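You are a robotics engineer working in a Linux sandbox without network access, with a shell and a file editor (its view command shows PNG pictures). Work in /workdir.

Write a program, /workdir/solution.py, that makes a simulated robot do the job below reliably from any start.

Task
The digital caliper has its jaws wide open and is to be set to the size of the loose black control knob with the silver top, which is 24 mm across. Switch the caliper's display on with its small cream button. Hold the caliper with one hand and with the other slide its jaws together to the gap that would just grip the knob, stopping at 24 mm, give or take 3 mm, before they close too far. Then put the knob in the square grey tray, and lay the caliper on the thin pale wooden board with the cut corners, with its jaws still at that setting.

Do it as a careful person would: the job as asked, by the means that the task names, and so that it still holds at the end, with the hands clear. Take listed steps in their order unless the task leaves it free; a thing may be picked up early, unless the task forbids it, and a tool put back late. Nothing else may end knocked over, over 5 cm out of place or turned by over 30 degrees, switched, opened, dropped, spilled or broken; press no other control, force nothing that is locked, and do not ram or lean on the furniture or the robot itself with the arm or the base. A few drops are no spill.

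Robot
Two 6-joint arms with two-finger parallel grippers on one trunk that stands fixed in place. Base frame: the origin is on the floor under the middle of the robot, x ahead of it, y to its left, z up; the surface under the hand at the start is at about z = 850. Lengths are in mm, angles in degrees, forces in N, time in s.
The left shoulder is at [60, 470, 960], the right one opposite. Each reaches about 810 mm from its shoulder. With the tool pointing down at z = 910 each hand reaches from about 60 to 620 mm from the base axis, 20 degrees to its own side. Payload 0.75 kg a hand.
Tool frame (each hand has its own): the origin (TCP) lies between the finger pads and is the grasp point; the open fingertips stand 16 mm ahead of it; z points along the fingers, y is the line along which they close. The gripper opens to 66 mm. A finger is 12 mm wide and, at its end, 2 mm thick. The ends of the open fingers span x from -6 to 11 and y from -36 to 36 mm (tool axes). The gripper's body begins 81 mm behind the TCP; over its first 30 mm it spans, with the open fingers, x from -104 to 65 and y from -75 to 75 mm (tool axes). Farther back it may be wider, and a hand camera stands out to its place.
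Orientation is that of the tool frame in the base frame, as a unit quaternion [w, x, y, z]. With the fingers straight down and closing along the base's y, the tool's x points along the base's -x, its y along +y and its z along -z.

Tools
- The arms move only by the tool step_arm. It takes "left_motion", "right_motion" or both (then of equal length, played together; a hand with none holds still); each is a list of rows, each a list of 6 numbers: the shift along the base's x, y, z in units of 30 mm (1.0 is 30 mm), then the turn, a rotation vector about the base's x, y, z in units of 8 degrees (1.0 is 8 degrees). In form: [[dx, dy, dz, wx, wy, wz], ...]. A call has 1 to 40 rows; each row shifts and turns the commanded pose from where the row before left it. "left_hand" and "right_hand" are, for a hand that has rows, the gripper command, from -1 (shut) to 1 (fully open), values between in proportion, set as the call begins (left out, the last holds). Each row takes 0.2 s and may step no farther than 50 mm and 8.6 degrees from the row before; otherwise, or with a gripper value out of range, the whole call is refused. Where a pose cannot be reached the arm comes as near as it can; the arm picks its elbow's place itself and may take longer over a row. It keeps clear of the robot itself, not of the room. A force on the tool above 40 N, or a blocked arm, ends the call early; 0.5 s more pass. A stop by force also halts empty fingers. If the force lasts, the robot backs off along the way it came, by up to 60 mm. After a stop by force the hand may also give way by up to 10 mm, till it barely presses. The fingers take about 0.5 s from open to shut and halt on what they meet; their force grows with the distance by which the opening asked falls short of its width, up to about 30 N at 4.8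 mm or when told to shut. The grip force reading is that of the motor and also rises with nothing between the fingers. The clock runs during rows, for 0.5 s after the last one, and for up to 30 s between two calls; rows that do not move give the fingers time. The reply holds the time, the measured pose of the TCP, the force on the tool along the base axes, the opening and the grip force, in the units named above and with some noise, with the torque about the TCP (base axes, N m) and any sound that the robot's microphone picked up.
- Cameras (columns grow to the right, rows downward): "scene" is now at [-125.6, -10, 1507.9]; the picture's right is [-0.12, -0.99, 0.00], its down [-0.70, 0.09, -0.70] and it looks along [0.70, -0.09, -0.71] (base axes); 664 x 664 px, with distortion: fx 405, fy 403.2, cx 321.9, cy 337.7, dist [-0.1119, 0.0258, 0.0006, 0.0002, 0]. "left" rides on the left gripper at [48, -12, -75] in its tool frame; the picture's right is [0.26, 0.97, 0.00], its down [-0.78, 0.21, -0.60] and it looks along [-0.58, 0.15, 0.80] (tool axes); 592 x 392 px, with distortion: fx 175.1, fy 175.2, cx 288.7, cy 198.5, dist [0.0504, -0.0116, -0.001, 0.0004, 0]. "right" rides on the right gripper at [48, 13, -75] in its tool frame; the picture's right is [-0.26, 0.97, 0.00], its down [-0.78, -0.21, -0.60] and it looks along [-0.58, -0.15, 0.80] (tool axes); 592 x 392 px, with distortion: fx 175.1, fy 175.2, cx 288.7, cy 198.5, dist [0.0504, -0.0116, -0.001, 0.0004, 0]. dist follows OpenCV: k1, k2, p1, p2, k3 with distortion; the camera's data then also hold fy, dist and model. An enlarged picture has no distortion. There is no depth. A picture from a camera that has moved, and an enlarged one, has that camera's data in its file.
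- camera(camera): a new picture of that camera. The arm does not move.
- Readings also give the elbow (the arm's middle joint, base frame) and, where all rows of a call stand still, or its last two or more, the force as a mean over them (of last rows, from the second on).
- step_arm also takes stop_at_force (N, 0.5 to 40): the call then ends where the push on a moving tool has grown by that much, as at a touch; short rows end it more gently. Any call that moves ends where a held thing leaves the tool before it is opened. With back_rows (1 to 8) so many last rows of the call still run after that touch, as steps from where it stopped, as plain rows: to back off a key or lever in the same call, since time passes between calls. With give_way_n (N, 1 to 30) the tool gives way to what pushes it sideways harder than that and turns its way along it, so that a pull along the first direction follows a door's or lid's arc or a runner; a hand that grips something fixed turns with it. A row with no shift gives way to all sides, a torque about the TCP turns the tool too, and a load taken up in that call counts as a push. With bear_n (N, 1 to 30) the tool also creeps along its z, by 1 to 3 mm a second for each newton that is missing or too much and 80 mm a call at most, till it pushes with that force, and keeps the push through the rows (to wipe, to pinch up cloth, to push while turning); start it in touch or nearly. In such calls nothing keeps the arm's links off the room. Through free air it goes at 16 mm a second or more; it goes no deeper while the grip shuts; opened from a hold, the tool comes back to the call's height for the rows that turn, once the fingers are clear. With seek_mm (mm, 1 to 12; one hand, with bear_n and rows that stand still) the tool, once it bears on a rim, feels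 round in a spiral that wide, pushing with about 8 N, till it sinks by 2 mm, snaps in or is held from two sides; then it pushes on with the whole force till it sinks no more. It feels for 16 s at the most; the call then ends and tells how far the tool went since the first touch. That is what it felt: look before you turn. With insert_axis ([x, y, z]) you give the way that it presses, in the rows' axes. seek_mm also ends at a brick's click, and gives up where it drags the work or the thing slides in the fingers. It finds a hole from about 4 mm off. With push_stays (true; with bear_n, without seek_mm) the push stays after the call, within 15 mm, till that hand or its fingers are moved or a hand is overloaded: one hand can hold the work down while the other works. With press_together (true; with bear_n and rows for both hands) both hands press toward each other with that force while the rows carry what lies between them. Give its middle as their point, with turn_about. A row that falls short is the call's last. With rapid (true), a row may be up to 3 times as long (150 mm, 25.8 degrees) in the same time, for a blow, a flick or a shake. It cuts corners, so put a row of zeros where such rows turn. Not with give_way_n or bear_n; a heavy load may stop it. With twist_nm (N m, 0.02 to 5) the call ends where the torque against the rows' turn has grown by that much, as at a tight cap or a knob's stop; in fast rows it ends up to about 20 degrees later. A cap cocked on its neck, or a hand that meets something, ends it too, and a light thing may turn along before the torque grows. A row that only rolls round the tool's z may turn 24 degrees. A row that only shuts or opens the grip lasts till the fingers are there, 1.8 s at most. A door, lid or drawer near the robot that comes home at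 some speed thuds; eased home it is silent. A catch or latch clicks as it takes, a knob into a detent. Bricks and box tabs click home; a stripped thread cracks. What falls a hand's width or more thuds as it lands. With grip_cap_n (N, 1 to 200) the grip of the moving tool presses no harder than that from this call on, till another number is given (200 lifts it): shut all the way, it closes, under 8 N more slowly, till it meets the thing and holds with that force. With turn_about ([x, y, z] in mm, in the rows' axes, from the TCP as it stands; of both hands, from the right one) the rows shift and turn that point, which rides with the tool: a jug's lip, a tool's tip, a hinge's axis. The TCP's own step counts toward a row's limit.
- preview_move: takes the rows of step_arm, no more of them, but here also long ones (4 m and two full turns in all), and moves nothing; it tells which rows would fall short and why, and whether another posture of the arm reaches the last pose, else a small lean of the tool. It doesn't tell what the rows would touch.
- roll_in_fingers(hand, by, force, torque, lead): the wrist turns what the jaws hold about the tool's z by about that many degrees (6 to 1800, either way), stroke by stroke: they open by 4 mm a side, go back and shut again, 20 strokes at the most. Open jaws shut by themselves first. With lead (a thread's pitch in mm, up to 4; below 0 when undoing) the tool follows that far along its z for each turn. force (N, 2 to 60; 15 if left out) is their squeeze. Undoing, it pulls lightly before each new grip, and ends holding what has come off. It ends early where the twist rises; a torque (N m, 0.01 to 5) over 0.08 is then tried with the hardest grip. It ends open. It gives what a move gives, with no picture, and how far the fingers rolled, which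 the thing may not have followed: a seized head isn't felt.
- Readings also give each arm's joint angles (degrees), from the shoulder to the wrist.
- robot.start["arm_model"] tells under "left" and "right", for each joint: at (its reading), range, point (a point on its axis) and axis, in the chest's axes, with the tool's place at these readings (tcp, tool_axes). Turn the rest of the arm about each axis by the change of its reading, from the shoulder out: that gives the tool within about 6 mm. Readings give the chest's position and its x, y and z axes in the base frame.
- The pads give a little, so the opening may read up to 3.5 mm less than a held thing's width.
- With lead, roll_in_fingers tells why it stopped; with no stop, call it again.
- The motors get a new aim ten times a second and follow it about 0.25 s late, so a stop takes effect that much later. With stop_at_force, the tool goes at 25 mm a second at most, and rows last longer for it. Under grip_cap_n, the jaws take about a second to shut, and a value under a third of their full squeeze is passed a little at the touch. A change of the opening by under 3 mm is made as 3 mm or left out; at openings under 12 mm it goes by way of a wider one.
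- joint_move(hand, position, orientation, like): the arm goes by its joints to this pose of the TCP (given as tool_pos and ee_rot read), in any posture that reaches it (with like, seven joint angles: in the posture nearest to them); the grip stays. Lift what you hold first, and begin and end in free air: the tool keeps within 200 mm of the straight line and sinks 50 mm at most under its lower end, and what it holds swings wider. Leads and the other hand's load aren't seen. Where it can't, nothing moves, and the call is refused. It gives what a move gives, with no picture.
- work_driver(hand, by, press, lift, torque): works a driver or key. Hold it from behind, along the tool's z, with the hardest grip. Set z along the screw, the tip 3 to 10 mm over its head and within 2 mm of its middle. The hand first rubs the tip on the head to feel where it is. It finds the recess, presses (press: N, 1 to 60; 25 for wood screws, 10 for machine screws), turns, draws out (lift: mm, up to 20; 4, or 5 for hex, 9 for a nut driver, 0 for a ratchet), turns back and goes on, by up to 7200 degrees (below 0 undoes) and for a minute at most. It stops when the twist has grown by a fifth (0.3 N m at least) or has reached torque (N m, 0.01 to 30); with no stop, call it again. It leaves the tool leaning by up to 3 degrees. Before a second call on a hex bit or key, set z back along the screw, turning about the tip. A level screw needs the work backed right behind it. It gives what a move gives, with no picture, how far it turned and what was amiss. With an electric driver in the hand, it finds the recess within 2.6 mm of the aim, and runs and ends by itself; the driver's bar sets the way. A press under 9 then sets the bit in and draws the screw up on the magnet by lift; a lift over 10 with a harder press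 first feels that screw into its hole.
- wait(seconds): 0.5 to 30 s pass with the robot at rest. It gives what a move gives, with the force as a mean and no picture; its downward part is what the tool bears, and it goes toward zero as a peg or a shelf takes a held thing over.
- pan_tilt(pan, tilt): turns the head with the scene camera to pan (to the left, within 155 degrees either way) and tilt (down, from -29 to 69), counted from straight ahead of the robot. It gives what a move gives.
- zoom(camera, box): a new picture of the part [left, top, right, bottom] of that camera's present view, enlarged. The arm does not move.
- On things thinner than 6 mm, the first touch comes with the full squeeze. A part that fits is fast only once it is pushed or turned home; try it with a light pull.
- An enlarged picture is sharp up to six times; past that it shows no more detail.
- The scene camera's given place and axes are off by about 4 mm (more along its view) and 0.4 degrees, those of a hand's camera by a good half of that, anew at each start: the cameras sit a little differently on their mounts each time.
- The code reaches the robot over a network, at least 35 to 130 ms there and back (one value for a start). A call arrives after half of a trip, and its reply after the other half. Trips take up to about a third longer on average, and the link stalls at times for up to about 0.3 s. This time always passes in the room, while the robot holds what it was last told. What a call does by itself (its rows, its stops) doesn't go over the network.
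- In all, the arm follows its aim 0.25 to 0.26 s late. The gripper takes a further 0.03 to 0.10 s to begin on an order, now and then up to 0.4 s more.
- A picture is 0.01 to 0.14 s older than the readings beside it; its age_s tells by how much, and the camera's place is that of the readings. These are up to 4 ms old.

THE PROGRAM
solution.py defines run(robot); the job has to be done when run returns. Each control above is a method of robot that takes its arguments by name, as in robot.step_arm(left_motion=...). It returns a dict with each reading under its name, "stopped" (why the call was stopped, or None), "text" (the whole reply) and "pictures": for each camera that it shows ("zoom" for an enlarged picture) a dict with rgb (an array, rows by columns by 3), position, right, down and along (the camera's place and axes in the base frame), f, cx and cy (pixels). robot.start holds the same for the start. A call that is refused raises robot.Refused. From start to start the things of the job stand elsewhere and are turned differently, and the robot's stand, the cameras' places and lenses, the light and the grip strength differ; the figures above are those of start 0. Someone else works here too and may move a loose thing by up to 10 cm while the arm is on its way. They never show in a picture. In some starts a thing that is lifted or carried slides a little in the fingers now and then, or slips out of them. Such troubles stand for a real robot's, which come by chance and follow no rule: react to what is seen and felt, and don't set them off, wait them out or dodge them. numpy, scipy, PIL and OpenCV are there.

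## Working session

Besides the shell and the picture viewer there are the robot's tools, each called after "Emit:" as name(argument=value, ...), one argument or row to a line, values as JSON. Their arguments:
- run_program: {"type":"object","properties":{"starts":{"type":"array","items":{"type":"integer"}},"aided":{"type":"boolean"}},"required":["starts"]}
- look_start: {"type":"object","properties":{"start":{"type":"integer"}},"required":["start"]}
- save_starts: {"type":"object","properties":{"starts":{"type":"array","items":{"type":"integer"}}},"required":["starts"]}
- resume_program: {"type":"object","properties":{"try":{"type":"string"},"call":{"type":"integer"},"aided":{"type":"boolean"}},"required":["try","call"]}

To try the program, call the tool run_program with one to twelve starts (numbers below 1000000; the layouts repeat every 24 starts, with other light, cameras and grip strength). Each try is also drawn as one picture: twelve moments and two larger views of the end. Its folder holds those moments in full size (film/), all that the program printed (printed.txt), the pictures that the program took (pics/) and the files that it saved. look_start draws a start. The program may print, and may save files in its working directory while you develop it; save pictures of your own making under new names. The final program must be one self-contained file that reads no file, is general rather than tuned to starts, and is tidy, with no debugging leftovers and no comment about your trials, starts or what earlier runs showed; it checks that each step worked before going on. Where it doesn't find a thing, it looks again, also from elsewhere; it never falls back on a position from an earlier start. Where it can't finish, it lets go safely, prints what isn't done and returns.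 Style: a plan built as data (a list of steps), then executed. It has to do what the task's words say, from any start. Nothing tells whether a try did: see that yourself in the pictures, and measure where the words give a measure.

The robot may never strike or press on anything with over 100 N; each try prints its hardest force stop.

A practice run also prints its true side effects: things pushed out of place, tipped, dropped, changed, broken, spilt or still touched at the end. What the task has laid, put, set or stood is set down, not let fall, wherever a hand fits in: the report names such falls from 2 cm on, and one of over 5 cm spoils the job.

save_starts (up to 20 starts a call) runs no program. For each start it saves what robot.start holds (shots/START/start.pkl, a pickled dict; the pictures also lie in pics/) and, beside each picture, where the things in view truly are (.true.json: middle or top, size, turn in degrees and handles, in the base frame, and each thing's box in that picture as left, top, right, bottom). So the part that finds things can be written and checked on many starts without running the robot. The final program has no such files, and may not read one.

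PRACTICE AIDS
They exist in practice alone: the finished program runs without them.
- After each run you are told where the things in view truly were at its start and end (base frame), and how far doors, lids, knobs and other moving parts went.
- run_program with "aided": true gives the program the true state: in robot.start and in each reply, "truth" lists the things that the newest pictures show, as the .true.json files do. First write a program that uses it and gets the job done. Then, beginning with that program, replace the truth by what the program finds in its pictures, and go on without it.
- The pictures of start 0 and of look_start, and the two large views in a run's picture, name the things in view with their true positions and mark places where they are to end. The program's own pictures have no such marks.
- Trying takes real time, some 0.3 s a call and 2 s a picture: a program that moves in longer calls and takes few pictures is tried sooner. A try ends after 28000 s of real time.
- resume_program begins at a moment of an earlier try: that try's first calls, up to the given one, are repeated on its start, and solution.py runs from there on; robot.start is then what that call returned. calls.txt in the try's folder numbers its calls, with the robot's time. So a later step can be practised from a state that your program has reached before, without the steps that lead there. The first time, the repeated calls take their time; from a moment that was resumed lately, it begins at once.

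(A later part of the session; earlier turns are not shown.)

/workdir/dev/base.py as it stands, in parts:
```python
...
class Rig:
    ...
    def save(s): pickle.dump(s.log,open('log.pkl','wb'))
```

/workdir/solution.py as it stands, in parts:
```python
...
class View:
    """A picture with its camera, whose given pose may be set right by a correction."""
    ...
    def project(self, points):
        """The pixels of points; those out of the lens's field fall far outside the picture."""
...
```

Emit:
run_program(
  starts=[1092,1093,1094,1095,1096,1097,1098,1099,1100,1101,1102,1103],
  aided=false,
)

```text
start 1092: the program ran to its end; ended at 277 s after 154 calls; force stops 0; side effects: none; picture: runs/034_start1092/film.png
truly, at the start (base frame, mm): digital caliper middle [347.0, -24.0, 853.0], turned -90.0 degrees; caliper slider middle [359.0, -20.0, 857.0], slid to 70.0 (shut 0.0, open 149.0); spare control knob middle [448.0, 84.0, 857.0], turned 71.0 degrees; grey tray top [453.0, 207.0, 854.0], turned 92.0 degrees; maple cover blank middle [356.0, -300.0, 854.0], turned 1.0 degrees; grey tray middle [453.0, 207.0, 862.0], turned 92.0 degrees; soldering jig middle [540.0, 20.0, 864.0], turned -75.0 degrees; pot nut spanner middle [480.0, 325.0, 851.0], turned -88.0 degrees; white guitar pick middle [528.0, 295.0, 851.0], turned -86.0 degrees; orange guitar pick middle [528.0, 335.0, 851.0], turned -122.0 degrees; spare guitar neck middle [505.0, -453.0, 863.0], turned -90.0 degrees
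truly, at the end (base frame, mm): caliper power button middle [377.0, -283.0, 872.0], slid to -0.0 (shut 0.0, open 1.0); digital caliper middle [343.0, -316.0, 861.0], turned -133.0 degrees; caliper slider middle [385.0, -287.0, 864.0], slid to 24.0 (shut 0.0, open 149.0); spare control knob middle [451.0, 205.0, 861.0], turned 70.0 degrees; grey tray top [453.0, 207.0, 854.0], turned 92.0 degrees; maple cover blank middle [357.0, -302.0, 854.0], turned 2.0 degrees; spare guitar neck middle [505.0, -453.0, 863.0], turned -90.0 degrees; pot nut spanner middle [480.0, 325.0, 851.0], turned -88.0 degrees; brass wire brush middle [532.0, 519.0, 862.0], turned -98.0 degrees; orange guitar pick middle [528.0, 335.0, 851.0], turned -122.0 degrees; kitchen scale tare button middle [594.0, -425.0, 869.0], slid to -0.0 (shut 0.0, open 2.0); long fret stone middle [575.0, -535.0, 856.0], turned -86.0 degrees; white guitar pick middle [528.0, 295.0, 851.0], turned -86.0 degrees; grey tray middle [453.0, 207.0, 862.0], turned 92.0 degrees; yoghurt cup middle [584.0, 594.0, 877.0], turned -160.0 degrees; green screwdriver middle [568.0, -695.0, 858.0], turned -85.0 degrees
truly, parts that move: caliper slider slides from 0 (shut) to 149 (open) mm: 70 at the start, 24 to 73.9 on the way, 24 at the end; filter pointer knob turns from 0 (shut) to 150 (open) degrees: 135 at the start, 135 to 135 on the way, 135 at the end; bass tone knob turns from 0 (shut) to 300 (open) degrees: 250 at the start, 250 to 250 on the way, 250 at the end; caliper power button slides from 0 (shut) to 1 (open) mm: -0 at the start, -0 to 1 on the way, -0 at the end; amplifier volume knob turns from 0 (shut) to 300 (open) degrees: 0 at the start, 0 to 0 on the way, 0 at the end; kitchen scale tare button slides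 from 0 (shut) to 2 (open) mm: -0 at the start, -0 to -0 on the way, -0 at the end
Next: switch the caliper's display on.
Next: slide the jaws to the knob's size.
Next: put the knob in the tray.
Next: lay the caliper on the board.
The job is done.

start 1093: the program ran to its end; ended at 287 s after 158 calls; force stops 0; side effects: none; picture: runs/034_start1093/film.png
truly, at the start (base frame, mm): digital caliper middle [348.0, -24.0, 853.0], turned -90.0 degrees; caliper slider middle [359.0, -20.0, 857.0], slid to 70.0 (shut 0.0, open 149.0); spare control knob middle [449.0, 93.0, 857.0], turned 58.0 degrees; grey tray top [461.0, 195.0, 854.0], turned -100.0 degrees; maple cover blank middle [311.0, -246.0, 854.0], turned 154.0 degrees; grey tray middle [461.0, 195.0, 862.0], turned -100.0 degrees; soldering jig middle [540.0, 20.0, 864.0], turned -75.0 degrees; pot nut spanner middle [480.0, 325.0, 851.0], turned -88.0 degrees; white guitar pick middle [528.0, 295.0, 851.0], turned -85.0 degrees; spare guitar neck middle [505.0, -453.0, 863.0], turned -90.0 degrees; steel bridge plate middle [645.0, 10.0, 857.0], turned -98.0 degrees; orange guitar pick middle [528.0, 335.0, 851.0], turned -121.0 degrees
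truly, at the end (base frame, mm): caliper power button middle [289.0, -216.0, 872.0], slid to -0.0 (shut 0.0, open 1.0); digital caliper middle [314.0, -257.0, 861.0], turned -56.0 degrees; caliper slider middle [295.0, -210.0, 864.0], slid to 24.0 (shut 0.0, open 149.0); spare control knob middle [464.0, 198.0, 861.0], turned 59.0 degrees; grey tray top [461.0, 195.0, 854.0], turned -100.0 degrees; maple cover blank middle [311.0, -246.0, 854.0], turned 154.0 degrees; spare guitar neck middle [505.0, -453.0, 863.0], turned -90.0 degrees; pot nut spanner middle [480.0, 325.0, 851.0], turned -88.0 degrees; brass wire brush middle [532.0, 519.0, 862.0], turned -97.0 degrees; orange guitar pick middle [528.0, 335.0, 851.0], turned -121.0 degrees; kitchen scale tare button middle [594.0, -425.0, 869.0], slid to -0.0 (shut 0.0, open 2.0); long fret stone middle [575.0, -535.0, 856.0], turned -86.0 degrees; white guitar pick middle [528.0, 295.0, 851.0], turned -85.0 degrees; grey tray middle [461.0, 195.0, 862.0], turned -100.0 degrees; yoghurt cup middle [584.0, 595.0, 877.0], turned -160.0 degrees; green screwdriver middle [568.0, -695.0, 858.0], turned -85.0 degrees
truly, parts that move: caliper slider slides from 0 (shut) to 149 (open) mm: 70 at the start, 24 to 73.1 on the way, 24 at the end; filter pointer knob turns from 0 (shut) to 150 (open) degrees: 135 at the start, 135 to 135 on the way, 135 at the end; bass tone knob turns from 0 (shut) to 300 (open) degrees: 250 at the start, 250 to 250 on the way, 250 at the end; caliper power button slides from 0 (shut) to 1 (open) mm: -0 at the start, -0 to 1 on the way, -0 at the end; amplifier volume knob turns from 0 (shut) to 300 (open) degrees: 0 at the start, 0 to 0 on the way, 0 at the end; kitchen scale tare button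 slides from 0 (shut) to 2 (open) mm: -0 at the start, -0 to -0 on the way, -0 at the end
Next: switch the caliper's display on.
Next: slide the jaws to the knob's size.
Next: put the knob in the tray.
Next: lay the caliper on the board.
The job is done.

start 1094: the program ran to its end; ended at 441 s after 227 calls; force stops 0; side effects: none; picture: runs/034_start1094/film.png
truly, at the start (base frame, mm): digital caliper middle [389.0, -23.0, 853.0], turned -118.0 degrees; caliper slider middle [400.0, -25.0, 857.0], slid to 70.0 (shut 0.0, open 149.0); spare control knob middle [504.0, 108.0, 857.0], turned -160.0 degrees; grey tray top [587.0, 148.0, 854.0], turned -88.0 degrees; maple cover blank middle [347.0, -282.0, 854.0], turned -149.0 degrees; soldering jig middle [590.0, 20.0, 864.0], turned -75.0 degrees; grey tray middle [587.0, 148.0, 862.0], turned -88.0 degrees; pot nut spanner middle [530.0, 325.0, 851.0], turned -88.0 degrees; white guitar pick middle [578.0, 295.0, 851.0], turned -85.0 degrees
truly, at the end (base frame, mm): caliper power button middle [362.0, -261.0, 872.0], slid to -0.0 (shut 0.0, open 1.0); digital caliper middle [327.0, -292.0, 861.0], turned -136.0 degrees; caliper slider middle [369.0, -266.0, 864.0], slid to 25.3 (shut 0.0, open 149.0); spare control knob middle [587.0, 151.0, 861.0], turned -161.0 degrees; grey tray top [587.0, 148.0, 854.0], turned -88.0 degrees; maple cover blank middle [347.0, -282.0, 854.0], turned -149.0 degrees; spare guitar neck middle [555.0, -453.0, 863.0], turned -90.0 degrees; pot nut spanner middle [530.0, 325.0, 851.0], turned -88.0 degrees; brass wire brush middle [582.0, 519.0, 862.0], turned -97.0 degrees; orange guitar pick middle [578.0, 335.0, 851.0], turned -121.0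 degrees; white guitar pick middle [578.0, 295.0, 851.0], turned -85.0 degrees; kitchen scale tare button middle [644.0, -425.0, 869.0], slid to -0.0 (shut 0.0, open 2.0); long fret stone middle [625.0, -535.0, 856.0], turned -86.0 degrees; plastic template middle [358.0, 660.0, 731.0], turned -90.0 degrees; yoghurt cup middle [634.0, 595.0, 877.0], turned -160.0 degrees; green screwdriver middle [618.0, -695.0, 858.0], turned -85.0 degrees
truly, parts that move: caliper slider slides from 0 (shut) to 149 (open) mm: 70 at the start, 24.4 to 73.8 on the way, 25.3 at the end; filter pointer knob turns from 0 (shut) to 150 (open) degrees: 135 at the start, 135 to 135 on the way, 135 at the end; kitchen scale tare button slides from 0 (shut) to 2 (open) mm: -0 at the start, -0 to -0 on the way, -0 at the end; caliper power button slides from 0 (shut) to 1 (open) mm: -0 at the start, -0 to 1 on the way, -0 at the end; amplifier volume knob turns from 0 (shut) to 300 (open) degrees: 0 at the start, 0 to 0 on the way, 0 at the end; amplifier power switch turns from -22 (shut) to 22 (open) degrees: -22 at the start, -22 to -22 on the way, -22 at the end
Next: switch the caliper's display on.
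Next: slide the jaws to the knob's size.
Next: slide the jaws to the knob's size.
Next: put the knob in the tray.
Next: lay the caliper on the board.
Beginning again: stopped in row 8 (right hand): the held thing left the tool; the commanded pose is now the measured one.
Next: lay the caliper on the board.
Beginning again: stopped in row 7 (right hand): the held thing left the tool; the commanded pose is now the measured one.
Next: lay the caliper on the board.
The job is done.

start 1095: the program ran to its end; ended at 292 s after 170 calls; force stops 0; side effects: none; picture: runs/034_start1095/film.png
truly, at the start (base frame, mm): digital caliper middle [382.0, -91.0, 853.0], turned -81.0 degrees; caliper slider middle [393.0, -86.0, 857.0], slid to 70.0 (shut 0.0, open 149.0); spare control knob middle [496.0, 59.0, 857.0], turned -169.0 degrees; grey tray top [600.0, 111.0, 854.0], turned -66.0 degrees; maple cover blank middle [375.0, -341.0, 854.0], turned -39.0 degrees; pot nut spanner middle [530.0, 275.0, 851.0], turned -88.0 degrees; grey tray middle [600.0, 111.0, 862.0], turned -66.0 degrees; soldering jig middle [590.0, -30.0, 864.0], turned -75.0 degrees; white guitar pick middle [578.0, 245.0, 851.0], turned -85.0 degrees; orange guitar pick middle [578.0, 285.0, 851.0], turned -121.0 degrees
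truly, at the end (base frame, mm): caliper power button middle [358.0, -308.0, 872.0], slid to -0.0 (shut 0.0, open 1.0); digital caliper middle [373.0, -353.0, 861.0], turned -69.0 degrees; caliper slider middle [365.0, -303.0, 864.0], slid to 23.6 (shut 0.0, open 149.0); spare control knob middle [602.0, 109.0, 861.0], turned -161.0 degrees; grey tray top [601.0, 110.0, 854.0], turned -66.0 degrees; maple cover blank middle [375.0, -341.0, 854.0], turned -39.0 degrees; spare guitar neck middle [555.0, -503.0, 863.0], turned -90.0 degrees; brass wire brush middle [582.0, 469.0, 862.0], turned -97.0 degrees; pot nut spanner middle [530.0, 275.0, 851.0], turned -88.0 degrees; plastic template middle [358.0, 610.0, 731.0], turned -90.0 degrees; orange guitar pick middle [578.0, 285.0, 851.0], turned -121.0 degrees; kitchen scale tare button middle [644.0, -475.0, 869.0], slid to -0.0 (shut 0.0, open 2.0); yoghurt cup middle [634.0, 545.0, 877.0], turned -160.0 degrees; filter pointer knob middle [618.0, 625.0, 894.0], turned to 135.0 degrees (shut 0.0, open 150.0); long fret stone middle [625.0, -585.0, 856.0], turned -86.0 degrees; white guitar pick middle [578.0, 245.0, 851.0], turned -85.0 degrees
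truly, parts that move: caliper slider slides from 0 (shut) to 149 (open) mm: 70 at the start, 23.6 to 73.2 on the way, 23.6 at the end; filter pointer knob turns from 0 (shut) to 150 (open) degrees: 135 at the start, 135 to 135 on the way, 135 at the end; bass tone knob turns from 0 (shut) to 300 (open) degrees: 250 at the start, 250 to 250 on the way, 250 at the end; caliper power button slides from 0 (shut) to 1 (open) mm: -0 at the start, -0 to 1 on the way, -0 at the end; amplifier volume knob turns from 0 (shut) to 300 (open) degrees: 0 at the start, 0 to 0 on the way, 0 at the end; kitchen scale tare button slides from 0 (shut) to 2 (open) mm: -0 at the start, -0 to -0 on the way, -0 at the end
Next: switch the caliper's display on.
Next: slide the jaws to the knob's size.
Next: put the knob in the tray.
Next: lay the caliper on the board.
The job is done.

start 1096: the program ran to its end; ended at 309 s after 160 calls; force stops 0; side effects: none; picture: runs/034_start1096/film.png
truly, at the start (base frame, mm): digital caliper middle [351.0, -69.0, 853.0], turned -71.0 degrees; caliper slider middle [360.0, -62.0, 857.0], slid to 70.0 (shut 0.0, open 149.0); spare control knob middle [464.0, 51.0, 857.0], turned -120.0 degrees; grey tray top [499.0, 138.0, 854.0], turned -8.0 degrees; maple cover blank middle [279.0, -294.0, 854.0], turned 44.0 degrees; grey tray middle [499.0, 138.0, 862.0], turned -8.0 degrees; soldering jig middle [540.0, -30.0, 864.0], turned -75.0 degrees; pot nut spanner middle [480.0, 275.0, 851.0], turned -88.0 degrees; white guitar pick middle [528.0, 245.0, 851.0], turned -85.0 degrees; spare guitar neck middle [505.0, -503.0, 863.0], turned -90.0 degrees; orange guitar pick middle [528.0, 285.0, 851.0], turned -121.0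 degrees; kitchen scale tare button middle [594.0, -475.0, 869.0], slid to -0.0 (shut 0.0, open 2.0); steel bridge plate middle [645.0, -40.0, 857.0], turned -98.0 degrees; kitchen scale middle [680.0, -420.0, 859.0], turned -90.0 degrees
truly, at the end (base frame, mm): caliper power button middle [289.0, -270.0, 872.0], slid to -0.0 (shut 0.0, open 1.0); digital caliper middle [262.0, -310.0, 861.0], turned -121.0 degrees; caliper slider middle [298.0, -273.0, 864.0], slid to 23.6 (shut 0.0, open 149.0); spare control knob middle [504.0, 134.0, 861.0], turned -117.0 degrees; grey tray top [499.0, 138.0, 854.0], turned -8.0 degrees; maple cover blank middle [279.0, -294.0, 854.0], turned 44.0 degrees; spare guitar neck middle [505.0, -503.0, 863.0], turned -90.0 degrees; brass wire brush middle [532.0, 469.0, 862.0], turned -97.0 degrees; pot nut spanner middle [480.0, 275.0, 851.0], turned -88.0 degrees; kitchen scale tare button middle [594.0, -475.0, 869.0], slid to -0.0 (shut 0.0, open 2.0); orange guitar pick middle [528.0, 285.0, 851.0], turned -121.0 degrees; yoghurt cup middle [584.0, 545.0, 877.0], turned -160.0 degrees; long fret stone middle [575.0, -585.0, 856.0], turned -86.0 degrees; white guitar pick middle [528.0, 245.0, 851.0], turned -85.0 degrees; plastic template middle [308.0, 610.0, 731.0], turned -90.0 degrees; white plastic strip middle [278.0, 686.0, 730.0], turned -90.0 degrees
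truly, parts that move: caliper slider slides from 0 (shut) to 149 (open) mm: 70 at the start, 23.2 to 73.7 on the way, 23.6 at the end; kitchen scale tare button slides from 0 (shut) to 2 (open) mm: -0 at the start, -0 to -0 on the way, -0 at the end; caliper power button slides from 0 (shut) to 1 (open) mm: -0 at the start, -0 to 1 on the way, -0 at the end; bass boost knob turns from 0 (shut) to 300 (open) degrees: 20 at the start, 20 to 20 on the way, 20 at the end; amplifier volume knob turns from 0 (shut) to 300 (open) degrees: 0 at the start, 0 to 0 on the way, 0 at the end
Next: switch the caliper's display on.
Next: slide the jaws to the knob's size.
Next: put the knob in the tray.
Beginning again: the knob is not where it was.
Next: put the knob in the tray.
Next: lay the caliper on the board.
The job is done.

start 1097: the program ran to its end; ended at 286 s after 149 calls; force stops 0; side effects: none; picture: runs/034_start1097/film.png
truly, at the start (base frame, mm): digital caliper middle [347.0, -24.0, 853.0], turned -90.0 degrees; caliper slider middle [359.0, -20.0, 857.0], slid to 70.0 (shut 0.0, open 149.0); spare control knob middle [446.0, 84.0, 857.0], turned -53.0 degrees; grey tray top [461.0, 188.0, 854.0], turned -124.0 degrees; maple cover blank middle [348.0, -283.0, 854.0], turned -7.0 degrees; grey tray middle [461.0, 188.0, 862.0], turned -124.0 degrees; soldering jig middle [540.0, 20.0, 864.0], turned -75.0 degrees; pot nut spanner middle [480.0, 325.0, 851.0], turned -88.0 degrees; white guitar pick middle [528.0, 295.0, 851.0], turned -86.0 degrees; orange guitar pick middle [528.0, 335.0, 851.0], turned -122.0 degrees; steel bridge plate middle [645.0, 10.0, 857.0], turned -98.0 degrees
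truly, at the end (base frame, mm): caliper power button middle [313.0, -248.0, 872.0], slid to -0.0 (shut 0.0, open 1.0); digital caliper middle [339.0, -286.0, 861.0], turned -53.0 degrees; caliper slider middle [318.0, -241.0, 864.0], slid to 24.8 (shut 0.0, open 149.0); spare control knob middle [461.0, 184.0, 861.0], turned -64.0 degrees; grey tray top [461.0, 187.0, 854.0], turned -124.0 degrees; maple cover blank middle [348.0, -283.0, 854.0], turned -7.0 degrees; spare guitar neck middle [505.0, -453.0, 863.0], turned -90.0 degrees; pot nut spanner middle [480.0, 325.0, 851.0], turned -88.0 degrees; brass wire brush middle [532.0, 519.0, 862.0], turned -98.0 degrees; orange guitar pick middle [528.0, 335.0, 851.0], turned -122.0 degrees; white guitar pick middle [528.0, 295.0, 851.0], turned -86.0 degrees; kitchen scale tare button middle [594.0, -425.0, 869.0], slid to -0.0 (shut 0.0, open 2.0); long fret stone middle [575.0, -535.0, 856.0], turned -86.0 degrees; grey tray middle [461.0, 187.0, 862.0], turned -124.0 degrees; yoghurt cup middle [584.0, 594.0, 877.0], turned -160.0 degrees; green screwdriver middle [568.0, -695.0, 858.0], turned -85.0 degrees
truly, parts that move: caliper slider slides from 0 (shut) to 149 (open) mm: 70 at the start, 24.8 to 73.3 on the way, 24.8 at the end; caliper power button slides from 0 (shut) to 1 (open) mm: -0 at the start, -0 to 1 on the way, -0 at the end; filter pointer knob turns from 0 (shut) to 150 (open) degrees: 135 at the start, 135 to 135 on the way, 135 at the end; amplifier volume knob turns from 0 (shut) to 300 (open) degrees: 0 at the start, 0 to 0 on the way, 0 at the end; kitchen scale tare button slides from 0 (shut) to 2 (open) mm: -0 at the start, -0 to -0 on the way, -0 at the end
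Next: switch the caliper's display on.
Next: slide the jaws to the knob's size.
Next: put the knob in the tray.
Next: lay the caliper on the board.
The job is done.

start 1098: the program ran to its end; ended at 297 s after 157 calls; force stops 0; side effects: none; picture: runs/034_start1098/film.png
truly, at the start (base frame, mm): digital caliper middle [347.0, -24.0, 853.0], turned -90.0 degrees; caliper slider middle [359.0, -20.0, 857.0], slid to 70.0 (shut 0.0, open 149.0); spare control knob middle [447.0, 81.0, 857.0], turned -137.0 degrees; grey tray top [536.0, 200.0, 854.0], turned -13.0 degrees; maple cover blank middle [317.0, -255.0, 854.0], turned -107.0 degrees; grey tray middle [536.0, 200.0, 862.0], turned -13.0 degrees; soldering jig middle [540.0, 20.0, 864.0], turned -75.0 degrees; pot nut spanner middle [480.0, 325.0, 851.0], turned -88.0 degrees; white guitar pick middle [528.0, 295.0, 851.0], turned -86.0 degrees; orange guitar pick middle [528.0, 335.0, 851.0], turned -122.0 degrees
truly, at the end (base frame, mm): caliper power button middle [325.0, -219.0, 872.0], slid to -0.0 (shut 0.0, open 1.0); digital caliper middle [309.0, -263.0, 861.0], turned -107.0 degrees; caliper slider middle [334.0, -219.0, 864.0], slid to 24.4 (shut 0.0, open 149.0); spare control knob middle [538.0, 199.0, 861.0], turned -125.0 degrees; grey tray top [536.0, 200.0, 854.0], turned -13.0 degrees; maple cover blank middle [317.0, -255.0, 854.0], turned -107.0 degrees; spare guitar neck middle [505.0, -453.0, 863.0], turned -90.0 degrees; pot nut spanner middle [480.0, 325.0, 851.0], turned -88.0 degrees; brass wire brush middle [532.0, 519.0, 862.0], turned -98.0 degrees; orange guitar pick middle [528.0, 335.0, 851.0], turned -122.0 degrees; kitchen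 scale tare button middle [594.0, -425.0, 869.0], slid to -0.0 (shut 0.0, open 2.0); white guitar pick middle [528.0, 295.0, 851.0], turned -86.0 degrees; long fret stone middle [575.0, -535.0, 856.0], turned -86.0 degrees; yoghurt cup middle [584.0, 594.0, 877.0], turned -160.0 degrees; green screwdriver middle [568.0, -695.0, 858.0], turned -85.0 degrees; plastic template middle [309.0, 660.0, 731.0], turned -90.0 degrees
truly, parts that move: caliper slider slides from 0 (shut) to 149 (open) mm: 70 at the start, 24.4 to 73.5 on the way, 24.4 at the end; kitchen scale tare button slides from 0 (shut) to 2 (open) mm: -0 at the start, -0 to -0 on the way, -0 at the end; caliper power button slides from 0 (shut) to 1 (open) mm: -0 at the start, -0 to 1 on the way, -0 at the end; amplifier volume knob turns from 0 (shut) to 300 (open) degrees: 0 at the start, 0 to 0 on the way, 0 at the end; amplifier power switch turns from -22 (shut) to 22 (open) degrees: -22 at the start, -22 to -22 on the way, -22 at the end; filter pointer knob turns from 0 (shut) to 150 (open) degrees: 135 at the start, 135 to 135 on the way, 135 at the end
Next: switch the caliper's display on.
Next: slide the jaws to the knob's size.
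Next: put the knob in the tray.
Beginning again: the knob is not where it was.
Next: put the knob in the tray.
Next: lay the caliper on the board.
The job is done.

start 1099: the program ran to its end; ended at 284 s after 150 calls; force stops 0; side effects: none; picture: runs/034_start1099/film.png
truly, at the start (base frame, mm): digital caliper middle [349.0, -66.0, 853.0], turned -90.0 degrees; caliper slider middle [360.0, -63.0, 857.0], slid to 70.0 (shut 0.0, open 149.0); spare control knob middle [462.0, 40.0, 857.0], turned 68.0 degrees; grey tray top [519.0, 138.0, 854.0], turned 178.0 degrees; maple cover blank middle [360.0, -320.0, 854.0], turned 37.0 degrees; grey tray middle [519.0, 138.0, 862.0], turned 178.0 degrees; soldering jig middle [540.0, -30.0, 864.0], turned -75.0 degrees; pot nut spanner middle [480.0, 275.0, 851.0], turned -88.0 degrees; white guitar pick middle [528.0, 245.0, 851.0], turned -85.0 degrees; orange guitar pick middle [528.0, 285.0, 851.0], turned -121.0 degrees; steel bridge plate middle [645.0, -40.0, 857.0], turned -98.0 degrees
truly, at the end (base frame, mm): caliper power button middle [371.0, -291.0, 872.0], slid to -0.0 (shut 0.0, open 1.0); digital caliper middle [350.0, -333.0, 861.0], turned -114.0 degrees; caliper slider middle [380.0, -292.0, 864.0], slid to 23.9 (shut 0.0, open 149.0); spare control knob middle [522.0, 135.0, 861.0], turned 66.0 degrees; grey tray top [519.0, 138.0, 854.0], turned 178.0 degrees; maple cover blank middle [360.0, -320.0, 854.0], turned 37.0 degrees; spare guitar neck middle [505.0, -503.0, 863.0], turned -90.0 degrees; brass wire brush middle [532.0, 469.0, 862.0], turned -97.0 degrees; pot nut spanner middle [480.0, 275.0, 851.0], turned -88.0 degrees; kitchen scale tare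 button middle [594.0, -475.0, 869.0], slid to -0.0 (shut 0.0, open 2.0); orange guitar pick middle [528.0, 285.0, 851.0], turned -121.0 degrees; yoghurt cup middle [584.0, 545.0, 877.0], turned -160.0 degrees; long fret stone middle [575.0, -585.0, 856.0], turned -86.0 degrees; white guitar pick middle [528.0, 245.0, 851.0], turned -85.0 degrees; plastic template middle [308.0, 610.0, 731.0], turned -90.0 degrees; green screwdriver middle [568.0, -745.0, 858.0], turned -85.0 degrees
truly, parts that move: caliper slider slides from 0 (shut) to 149 (open) mm: 70 at the start, 23.9 to 71.2 on the way, 23.9 at the end; kitchen scale tare button slides from 0 (shut) to 2 (open) mm: -0 at the start, -0 to -0 on the way, -0 at the end; caliper power button slides from 0 (shut) to 1 (open) mm: -0 at the start, -0 to 1 on the way, -0 at the end; bass boost knob turns from 0 (shut) to 300 (open) degrees: 20 at the start, 20 to 20 on the way, 20 at the end; amplifier volume knob turns from 0 (shut) to 300 (open) degrees: 0 at the start, 0 to 0 on the way, 0 at the end; filter pointer knob turns from 0 (shut) to 150 (open) degrees: 135 at the start, 135 to 135 on the way, 135 at the end
Next: switch the caliper's display on.
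Next: slide the jaws to the knob's size.
Next: put the knob in the tray.
Next: lay the caliper on the board.
The job is done.

start 1100: the program ran to its end; ended at 414 s after 221 calls; force stops 0; side effects: none; picture: runs/034_start1100/film.png
truly, at the start (base frame, mm): digital caliper middle [335.0, -57.0, 853.0], turned -97.0 degrees; caliper slider middle [346.0, -55.0, 857.0], slid to 70.0 (shut 0.0, open 149.0); spare control knob middle [454.0, 42.0, 857.0], turned -36.0 degrees; grey tray top [502.0, 145.0, 854.0], turned -83.0 degrees; maple cover blank middle [297.0, -299.0, 854.0], turned -11.0 degrees; grey tray middle [502.0, 145.0, 862.0], turned -83.0 degrees; soldering jig middle [540.0, -30.0, 864.0], turned -75.0 degrees; pot nut spanner middle [480.0, 275.0, 851.0], turned -88.0 degrees; white guitar pick middle [528.0, 245.0, 851.0], turned -85.0 degrees; orange guitar pick middle [528.0, 285.0, 851.0], turned -121.0 degrees
truly, at the end (base frame, mm): caliper power button middle [271.0, -265.0, 872.0], slid to -0.0 (shut 0.0, open 1.0); digital caliper middle [296.0, -304.0, 861.0], turned -54.0 degrees; caliper slider middle [277.0, -258.0, 864.0], slid to 25.0 (shut 0.0, open 149.0); spare control knob middle [502.0, 140.0, 861.0], turned -37.0 degrees; grey tray top [502.0, 145.0, 854.0], turned -83.0 degrees; maple cover blank middle [297.0, -299.0, 854.0], turned -11.0 degrees; spare guitar neck middle [505.0, -503.0, 863.0], turned -90.0 degrees; brass wire brush middle [532.0, 469.0, 862.0], turned -97.0 degrees; pot nut spanner middle [480.0, 275.0, 851.0], turned -88.0 degrees; kitchen scale tare button middle [594.0, -475.0, 869.0], slid to -0.0 (shut 0.0, open 2.0); orange guitar pick middle [528.0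, 285.0, 851.0], turned -121.0 degrees; yoghurt cup middle [584.0, 545.0, 877.0], turned -160.0 degrees; long fret stone middle [575.0, -585.0, 856.0], turned -86.0 degrees; plastic template middle [308.0, 610.0, 731.0], turned -90.0 degrees; white guitar pick middle [528.0, 245.0, 851.0], turned -85.0 degrees; white plastic strip middle [278.0, 686.0, 730.0], turned -90.0 degrees
truly, parts that move: caliper slider slides from 0 (shut) to 149 (open) mm: 70 at the start, 25 to 70 on the way, 25 at the end; filter pointer knob turns from 0 (shut) to 150 (open) degrees: 135 at the start, 135 to 135 on the way, 135 at the end; bass tone knob turns from 0 (shut) to 300 (open) degrees: 250 at the start, 250 to 250 on the way, 250 at the end; bass boost knob turns from 0 (shut) to 300 (open) degrees: 20 at the start, 20 to 20 on the way, 20 at the end; kitchen scale tare button slides from 0 (shut) to 2 (open) mm: -0 at the start, -0 to -0 on the way, -0 at the end; caliper power button slides from 0 (shut) to 1 (open) mm: -0 at the start, -0 to 1 on the way, -0 at the end; amplifier volume knob turns from 0 (shut) to 300 (open) degrees: 0 at the start, 0 to 0 on the way, 0 at the end
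Next: switch the caliper's display on.
Beginning again: the caliper is not where it was.
Next: switch the caliper's display on.
Next: switch the caliper's display on.
Next: slide the jaws to the knob's size.
Next: slide the jaws to the knob's size.
Next: put the knob in the tray.
Next: lay the caliper on the board.
The job is done.

start 1101: the program ran to its end; ended at 322 s after 172 calls; force stops 0; side effects: none; picture: runs/034_start1101/film.png
truly, at the start (base frame, mm): digital caliper middle [370.0, -2.0, 853.0], turned -89.0 degrees; caliper slider middle [381.0, 2.0, 857.0], slid to 70.0 (shut 0.0, open 149.0); spare control knob middle [453.0, 81.0, 857.0], turned -89.0 degrees; grey tray top [544.0, 184.0, 854.0], turned 113.0 degrees; maple cover blank middle [392.0, -247.0, 854.0], turned -100.0 degrees; soldering jig middle [540.0, 20.0, 864.0], turned -75.0 degrees; grey tray middle [544.0, 184.0, 862.0], turned 113.0 degrees; pot nut spanner middle [480.0, 325.0, 851.0], turned -88.0 degrees; white guitar pick middle [528.0, 295.0, 851.0], turned -86.0 degrees; orange guitar pick middle [528.0, 335.0, 851.0], turned -122.0 degrees
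truly, at the end (base frame, mm): caliper power button middle [394.0, -209.0, 872.0], slid to -0.0 (shut 0.0, open 1.0); digital caliper middle [383.0, -255.0, 861.0], turned -100.0 degrees; caliper slider middle [403.0, -208.0, 864.0], slid to 24.0 (shut 0.0, open 149.0); spare control knob middle [544.0, 179.0, 861.0], turned -89.0 degrees; grey tray top [544.0, 184.0, 854.0], turned 113.0 degrees; maple cover blank middle [392.0, -247.0, 854.0], turned -100.0 degrees; spare guitar neck middle [505.0, -453.0, 863.0], turned -90.0 degrees; pot nut spanner middle [480.0, 325.0, 851.0], turned -88.0 degrees; brass wire brush middle [532.0, 519.0, 862.0], turned -98.0 degrees; orange guitar pick middle [528.0, 335.0, 851.0], turned -122.0 degrees; white guitar pick middle [528.0, 295.0, 851.0], turned -86.0 degrees; kitchen scale tare button middle [594.0, -425.0, 869.0], slid to -0.0 (shut 0.0, open 2.0); long fret stone middle [575.0, -535.0, 856.0], turned -86.0 degrees; yoghurt cup middle [584.0, 594.0, 877.0], turned -160.0 degrees; green screwdriver middle [568.0, -695.0, 858.0], turned -85.0 degrees; plastic template middle [309.0, 660.0, 731.0], turned -90.0 degrees
truly, parts that move: caliper slider slides from 0 (shut) to 149 (open) mm: 70 at the start, 24 to 72.7 on the way, 24 at the end; kitchen scale tare button slides from 0 (shut) to 2 (open) mm: -0 at the start, -0 to -0 on the way, -0 at the end; caliper power button slides from 0 (shut) to 1 (open) mm: -0 at the start, -0 to 1 on the way, -0 at the end; amplifier volume knob turns from 0 (shut) to 300 (open) degrees: 0 at the start, 0 to 0 on the way, 0 at the end; filter pointer knob turns from 0 (shut) to 150 (open) degrees: 135 at the start, 135 to 135 on the way, 135 at the end
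Next: switch the caliper's display on.
Next: slide the jaws to the knob's size.
Next: put the knob in the tray.
Next: lay the caliper on the board.
Beginning again: stopped in row 6 (right hand): the held thing left the tool; the commanded pose is now the measured one.
Next: lay the caliper on the board.
The job is done.

start 1102: the program ran to its end; ended at 413 s after 211 calls; force stops 0; side effects: none; picture: runs/034_start1102/film.png
truly, at the start (base frame, mm): digital caliper middle [372.0, -17.0, 853.0], turned -87.0 degrees; caliper slider middle [383.0, -13.0, 857.0], slid to 70.0 (shut 0.0, open 149.0); spare control knob middle [450.0, 89.0, 857.0], turned 122.0 degrees; grey tray top [511.0, 200.0, 854.0], turned 172.0 degrees; maple cover blank middle [292.0, -272.0, 854.0], turned 24.0 degrees; grey tray middle [511.0, 200.0, 862.0], turned 172.0 degrees; soldering jig middle [540.0, 20.0, 864.0], turned -75.0 degrees; pot nut spanner middle [480.0, 325.0, 851.0], turned -88.0 degrees; white guitar pick middle [528.0, 295.0, 851.0], turned -85.0 degrees; orange guitar pick middle [528.0, 335.0, 851.0], turned -121.0 degrees; steel bridge plate middle [645.0, 10.0, 857.0], turned -98.0 degrees
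truly, at the end (base frame, mm): caliper power button middle [307.0, -249.0, 872.0], slid to -0.0 (shut 0.0, open 1.0); digital caliper middle [277.0, -286.0, 861.0], turned -125.0 degrees; caliper slider middle [315.0, -252.0, 864.0], slid to 24.2 (shut 0.0, open 149.0); spare control knob middle [511.0, 203.0, 861.0], turned 109.0 degrees; grey tray top [511.0, 200.0, 854.0], turned 172.0 degrees; maple cover blank middle [292.0, -271.0, 854.0], turned 24.0 degrees; spare guitar neck middle [505.0, -453.0, 863.0], turned -90.0 degrees; pot nut spanner middle [480.0, 325.0, 851.0], turned -88.0 degrees; brass wire brush middle [532.0, 519.0, 862.0], turned -97.0 degrees; kitchen scale tare button middle [594.0, -425.0, 869.0], slid to -0.0 (shut 0.0, open 2.0); long fret stone middle [575.0, -535.0, 856.0], turned -86.0 degrees; orange guitar pick middle [528.0, 335.0, 851.0], turned -121.0 degrees; white guitar pick middle [528.0, 295.0, 851.0], turned -85.0 degrees; green screwdriver middle [568.0, -695.0, 858.0], turned -85.0 degrees; yoghurt cup middle [584.0, 595.0, 877.0], turned -160.0 degrees; grey tray middle [511.0, 200.0, 862.0], turned 172.0 degrees
truly, parts that move: caliper slider slides from 0 (shut) to 149 (open) mm: 70 at the start, 24.1 to 72 on the way, 24.2 at the end; bass tone knob turns from 0 (shut) to 300 (open) degrees: 250 at the start, 250 to 250 on the way, 250 at the end; kitchen scale tare button slides from 0 (shut) to 2 (open) mm: -0 at the start, -0 to -0 on the way, -0 at the end; caliper power button slides from 0 (shut) to 1 (open) mm: -0 at the start, -0 to 1 on the way, -0 at the end; amplifier volume knob turns from 0 (shut) to 300 (open) degrees: 0 at the start, 0 to 0 on the way, 0 at the end; filter pointer knob turns from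 0 (shut) to 150 (open) degrees: 135 at the start, 135 to 135 on the way, 135 at the end
Next: switch the caliper's display on.
Beginning again: the caliper is not where it was.
Next: switch the caliper's display on.
Next: slide the jaws to the knob's size.
Next: put the knob in the tray.
Next: lay the caliper on the board.
Beginning again: stopped in row 7 (left hand): the held thing left the tool; the commanded pose is now the measured one.
Next: lay the caliper on the board.
Next: lay the caliper on the board.
The job is done.

start 1103: the program ran to its end; ended at 288 s after 150 calls; force stops 0; side effects: none; picture: runs/034_start1103/film.png
truly, at the start (base frame, mm): digital caliper middle [348.0, -24.0, 853.0], turned -90.0 degrees; caliper slider middle [359.0, -20.0, 857.0], slid to 70.0 (shut 0.0, open 149.0); spare control knob middle [450.0, 100.0, 857.0], turned -90.0 degrees; grey tray top [484.0, 187.0, 854.0], turned 174.0 degrees; maple cover blank middle [312.0, -350.0, 854.0], turned -148.0 degrees; grey tray middle [484.0, 187.0, 862.0], turned 174.0 degrees; soldering jig middle [540.0, 20.0, 864.0], turned -75.0 degrees; pot nut spanner middle [480.0, 325.0, 851.0], turned -88.0 degrees; white guitar pick middle [528.0, 295.0, 851.0], turned -85.0 degrees; orange guitar pick middle [528.0, 335.0, 851.0], turned -121.0 degrees; spare guitar neck middle [505.0, -453.0, 863.0], turned -90.0 degrees
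truly, at the end (base frame, mm): caliper power button middle [332.0, -336.0, 872.0], slid to -0.0 (shut 0.0, open 1.0); digital caliper middle [298.0, -369.0, 861.0], turned -133.0 degrees; caliper slider middle [340.0, -341.0, 864.0], slid to 24.0 (shut 0.0, open 149.0); spare control knob middle [485.0, 185.0, 861.0], turned -100.0 degrees; grey tray top [484.0, 187.0, 854.0], turned 174.0 degrees; maple cover blank middle [312.0, -349.0, 854.0], turned -148.0 degrees; spare guitar neck middle [505.0, -453.0, 863.0], turned -90.0 degrees; pot nut spanner middle [480.0, 325.0, 851.0], turned -88.0 degrees; brass wire brush middle [532.0, 519.0, 862.0], turned -97.0 degrees; orange guitar pick middle [528.0, 335.0, 851.0], turned -121.0 degrees; kitchen scale tare button middle [594.0, -425.0, 869.0], slid to -0.0 (shut 0.0, open 2.0); long fret stone middle [575.0, -535.0, 856.0], turned -86.0 degrees; white guitar pick middle [528.0, 295.0, 851.0], turned -85.0 degrees; yoghurt cup middle [584.0, 595.0, 877.0], turned -160.0 degrees; grey tray middle [484.0, 187.0, 862.0], turned 174.0 degrees; green screwdriver middle [568.0, -695.0, 858.0], turned -85.0 degrees
truly, parts that move: caliper slider slides from 0 (shut) to 149 (open) mm: 70 at the start, 24 to 72.2 on the way, 24 at the end; filter pointer knob turns from 0 (shut) to 150 (open) degrees: 135 at the start, 135 to 135 on the way, 135 at the end; bass tone knob turns from 0 (shut) to 300 (open) degrees: 250 at the start, 250 to 250 on the way, 250 at the end; caliper power button slides from 0 (shut) to 1 (open) mm: -0 at the start, -0 to 1 on the way, -0 at the end; amplifier volume knob turns from 0 (shut) to 300 (open) degrees: 0 at the start, 0 to 0 on the way, 0 at the end; kitchen scale tare button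 slides from 0 (shut) to 2 (open) mm: -0 at the start, -0 to -0 on the way, -0 at the end
Next: switch the caliper's display on.
Next: slide the jaws to the knob's size.
Next: put the knob in the tray.
Next: lay the caliper on the board.
The job is done.
```

```bash
cd /workdir && ls runs/034_start1092 runs/034_start1092/film && ls runs/034_start1092/pics | tail -14 && ls dev && tail -12 runs/034_start1092/calls.txt | cut -c1-200
```

```text
runs/034_start1092:
calls.txt
film
film.png
pics
printed.txt
solution.py

runs/034_start1092/film:
00_0s.png
01_13s.png
02_39s.png
03_51s.png
04_75s.png
05_94s.png
06_121s.png
07_138s.png
08_175s.png
09_200s.png
10_251s.png
11_277s.png
142_right.json
142_right.png
146_right.json
146_right.png
181_scene.json
181_scene.png
182_zoom.json
182_zoom.png
183_zoom.json
183_zoom.png
184_zoom.json
184_zoom.png
185_zoom.json
185_zoom.png
ba.py
bafinger.py
base.py
build.sh
drop.py
exp_fric.py
exp_nudge.py
forces.py
fric.py
lib.py
mont.py
pregrip.py
sum.sh
t_b.py
t_board.py
t_cal.py
t_gap.py
t_plan.py
t_scene.py
t_sight.py
trace.py
util.py
143 252.9 s step_arm
144 254.1 s step_arm
145 255.1 s step_arm
146 257.2 s step_arm
147 259.0 s step_arm
148 261.8 s step_arm
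149 262.8 s step_arm
150 262.9 s camera
151 267.9 s zoom
152 270.2 s zoom
153 270.9 s zoom
154 277.1 s zoom
```

View /workdir/runs/034_start1094/film.png

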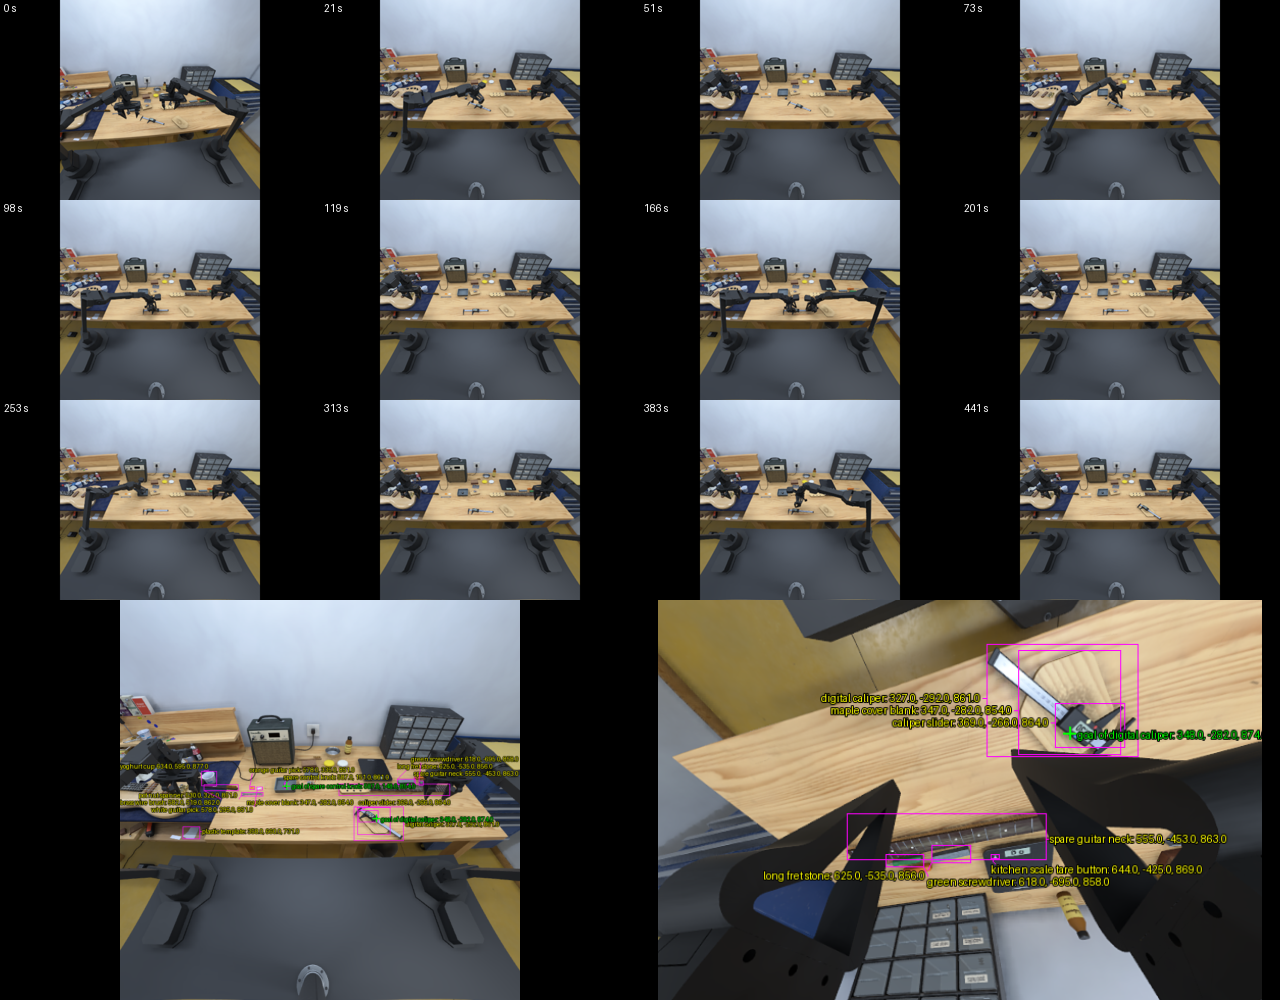

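```bash
cd /workdir && cat > /tmp/endmont.py <<'EOF'
import glob, json, os, re, sys
import numpy as np, cv2
sys.path.insert(0, '/workdir')
import solution as S
from PIL import Image
ends = {1092: ((343,-316),(385,-287),(451,205)), 1093: ((314,-257),(295,-210),(464,198)),
        1094: ((327,-292),(369,-266),(587,151)), 1095: ((373,-353),(365,-303),(602,109)),
        1096: ((262,-310),(298,-273),(504,134)), 1097: ((339,-286),(318,-241),(461,184)),
        1098: ((309,-263),(334,-219),(538,199)), 1099: ((350,-333),(380,-292),(522,135)),
        1100: ((296,-304),(277,-258),(502,140)), 1101: ((383,-255),(403,-208),(544,179)),
        1102: ((277,-286),(315,-252),(511,203)), 1103: ((298,-369),(340,-341),(485,185))}
def load(p):
    d = json.load(open(p[:-4] + '.json'))
    d = d.get('camera', d) if isinstance(d.get('camera', None), dict) else d
    d['rgb'] = np.array(Image.open(p).convert('RGB'))
    for k in ('position', 'right', 'down', 'along'):
        d[k] = np.array(d[k], float)
    return S.View(d, 'scene')
def crop(views, xyz, r, size):
    best = min(views, key=lambda v: np.linalg.norm(v.project(np.array(xyz, float)) - v.size / 2))
    c = best.project(np.array(xyz, float))
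    h = best.focal[0] * r / np.linalg.norm(np.array(xyz) - best.eye)
    s = size / (2 * h)
    M = np.float32([[s, 0, size / 2 - s * c[0]], [0, s, size / 2 - s * c[1]]])
    return cv2.warpAffine(best.rgb.astype(np.uint8), M, (size, size), flags=cv2.INTER_CUBIC)
tiles = []
for st, (cal, sl, kn) in ends.items():
    ps = sorted(glob.glob(f'runs/034_start{st}/pics/*.png'))
    last = max(i for i, p in enumerate(ps) if p.endswith('_scene.png'))
    views = [load(p) for p in ps[last + 1:] if p.endswith('_zoom.png')]
    a = crop(views, (*cal, 861), 125, 300)
    b = np.vstack([crop(views, (*sl, 871), 35, 150), crop(views, (*kn, 865), 65, 150)])
    t = np.ascontiguousarray(np.hstack([a, b]))
    cv2.putText(t, str(st), (4, 18), cv2.FONT_HERSHEY_SIMPLEX, 0.6, (255, 0, 0), 2)
    tiles.append(t)
Image.fromarray(np.vstack([np.hstack(tiles[i:i + 3]) for i in range(0, 12, 3)])).save('/tmp/end034.png')
EOF
python3 /tmp/endmont.py && echo ok; cmp solution.py runs/034_start1092/solution.py && echo same
```

```text
ok
same
```

View /tmp/end034.png

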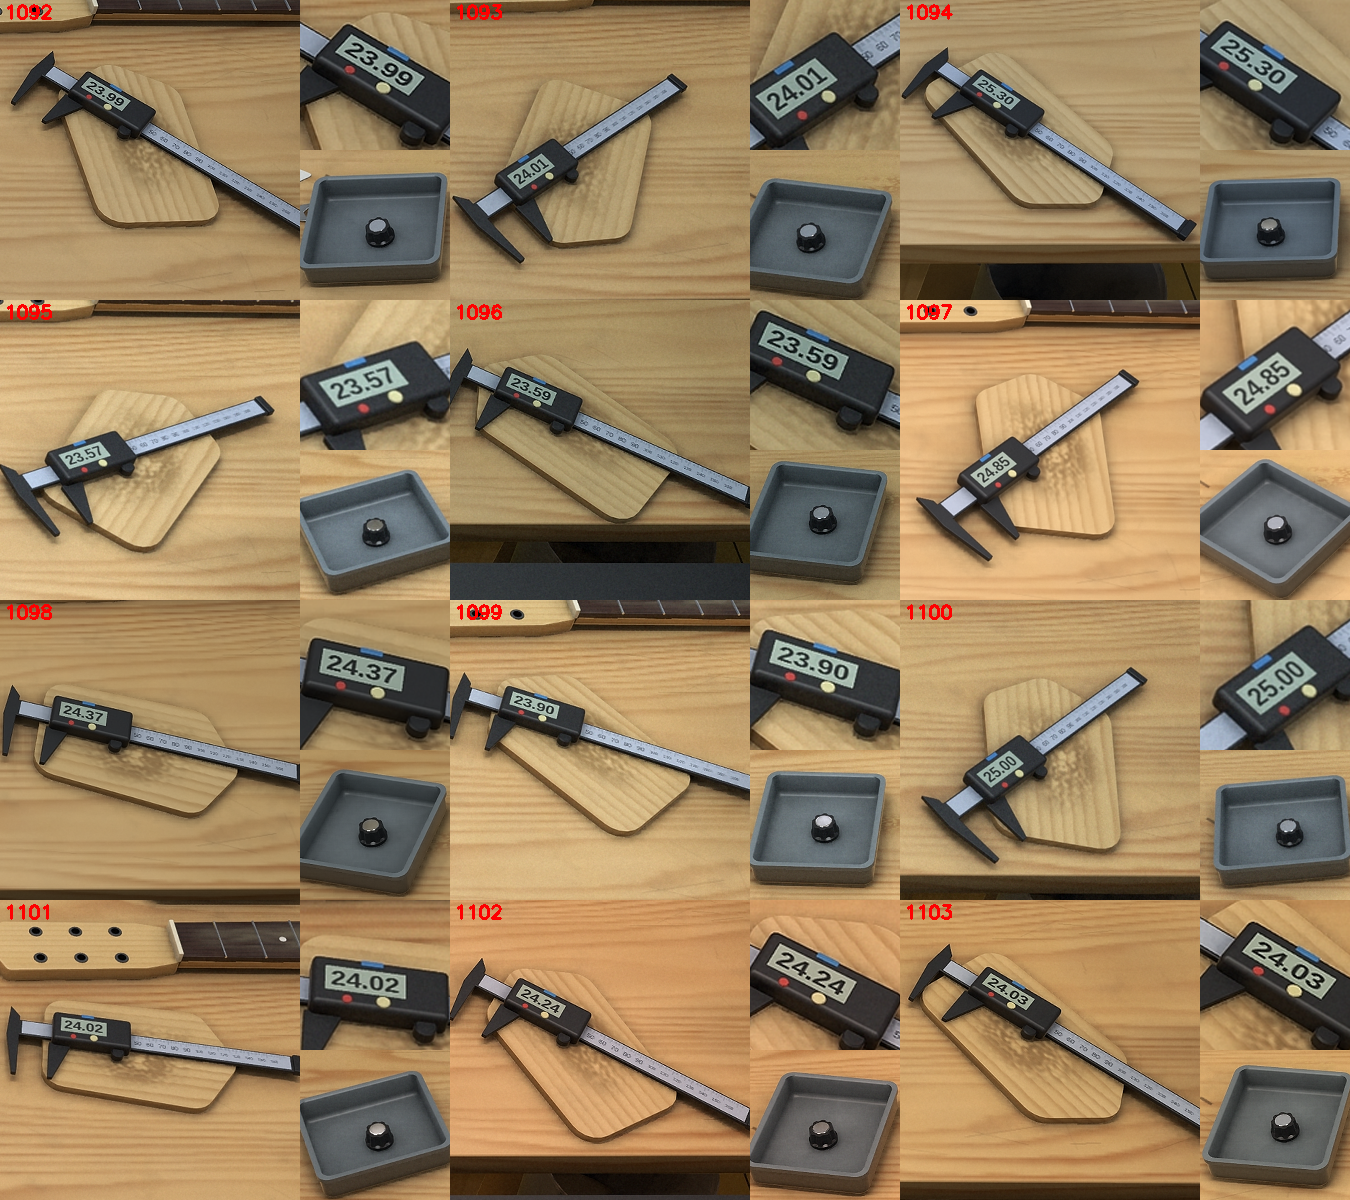

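```bash
cd /workdir && for d in runs/032_* runs/034_*; do cmp -s $d/solution.py solution.py || echo "DIFFERENT $d"; echo "$(basename $d): slips=$(grep -c 'left the tool' $d/printed.txt) relook=$(grep -c -E 'not where it was|has been moved' $d/printed.txt) other=$(grep 'Beginning again' $d/printed.txt | grep -v -c -E 'left the tool|not where it was|has been moved') steps=$(grep -c '^Next' $d/printed.txt) $(tail -1 $d/printed.txt)"; done
```

```text
032_start1056: slips=0 relook=0 other=0 steps=4 The job is done.
032_start1057: slips=0 relook=0 other=0 steps=4 The job is done.
032_start1058: slips=0 relook=0 other=0 steps=4 The job is done.
032_start1059: slips=0 relook=0 other=0 steps=4 The job is done.
032_start1060: slips=0 relook=0 other=0 steps=4 The job is done.
032_start1061: slips=0 relook=0 other=0 steps=4 The job is done.
032_start1062: slips=1 relook=0 other=0 steps=6 The job is done.
032_start1063: slips=0 relook=0 other=0 steps=4 The job is done.
032_start1064: slips=0 relook=0 other=0 steps=4 The job is done.
032_start1065: slips=1 relook=0 other=0 steps=5 The job is done.
032_start1066: slips=0 relook=0 other=0 steps=4 The job is done.
032_start1067: slips=0 relook=1 other=0 steps=5 The job is done.
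034_start1092: slips=0 relook=0 other=0 steps=4 The job is done.
034_start1093: slips=0 relook=0 other=0 steps=4 The job is done.
034_start1094: slips=2 relook=0 other=0 steps=7 The job is done.
034_start1095: slips=0 relook=0 other=0 steps=4 The job is done.
034_start1096: slips=0 relook=1 other=0 steps=5 The job is done.
034_start1097: slips=0 relook=0 other=0 steps=4 The job is done.
034_start1098: slips=0 relook=1 other=0 steps=5 The job is done.
034_start1099: slips=0 relook=0 other=0 steps=4 The job is done.
034_start1100: slips=0 relook=1 other=0 steps=7 The job is done.
034_start1101: slips=1 relook=0 other=0 steps=5 The job is done.
034_start1102: slips=1 relook=1 other=0 steps=7 The job is done.
034_start1103: slips=0 relook=0 other=0 steps=4 The job is done.
```

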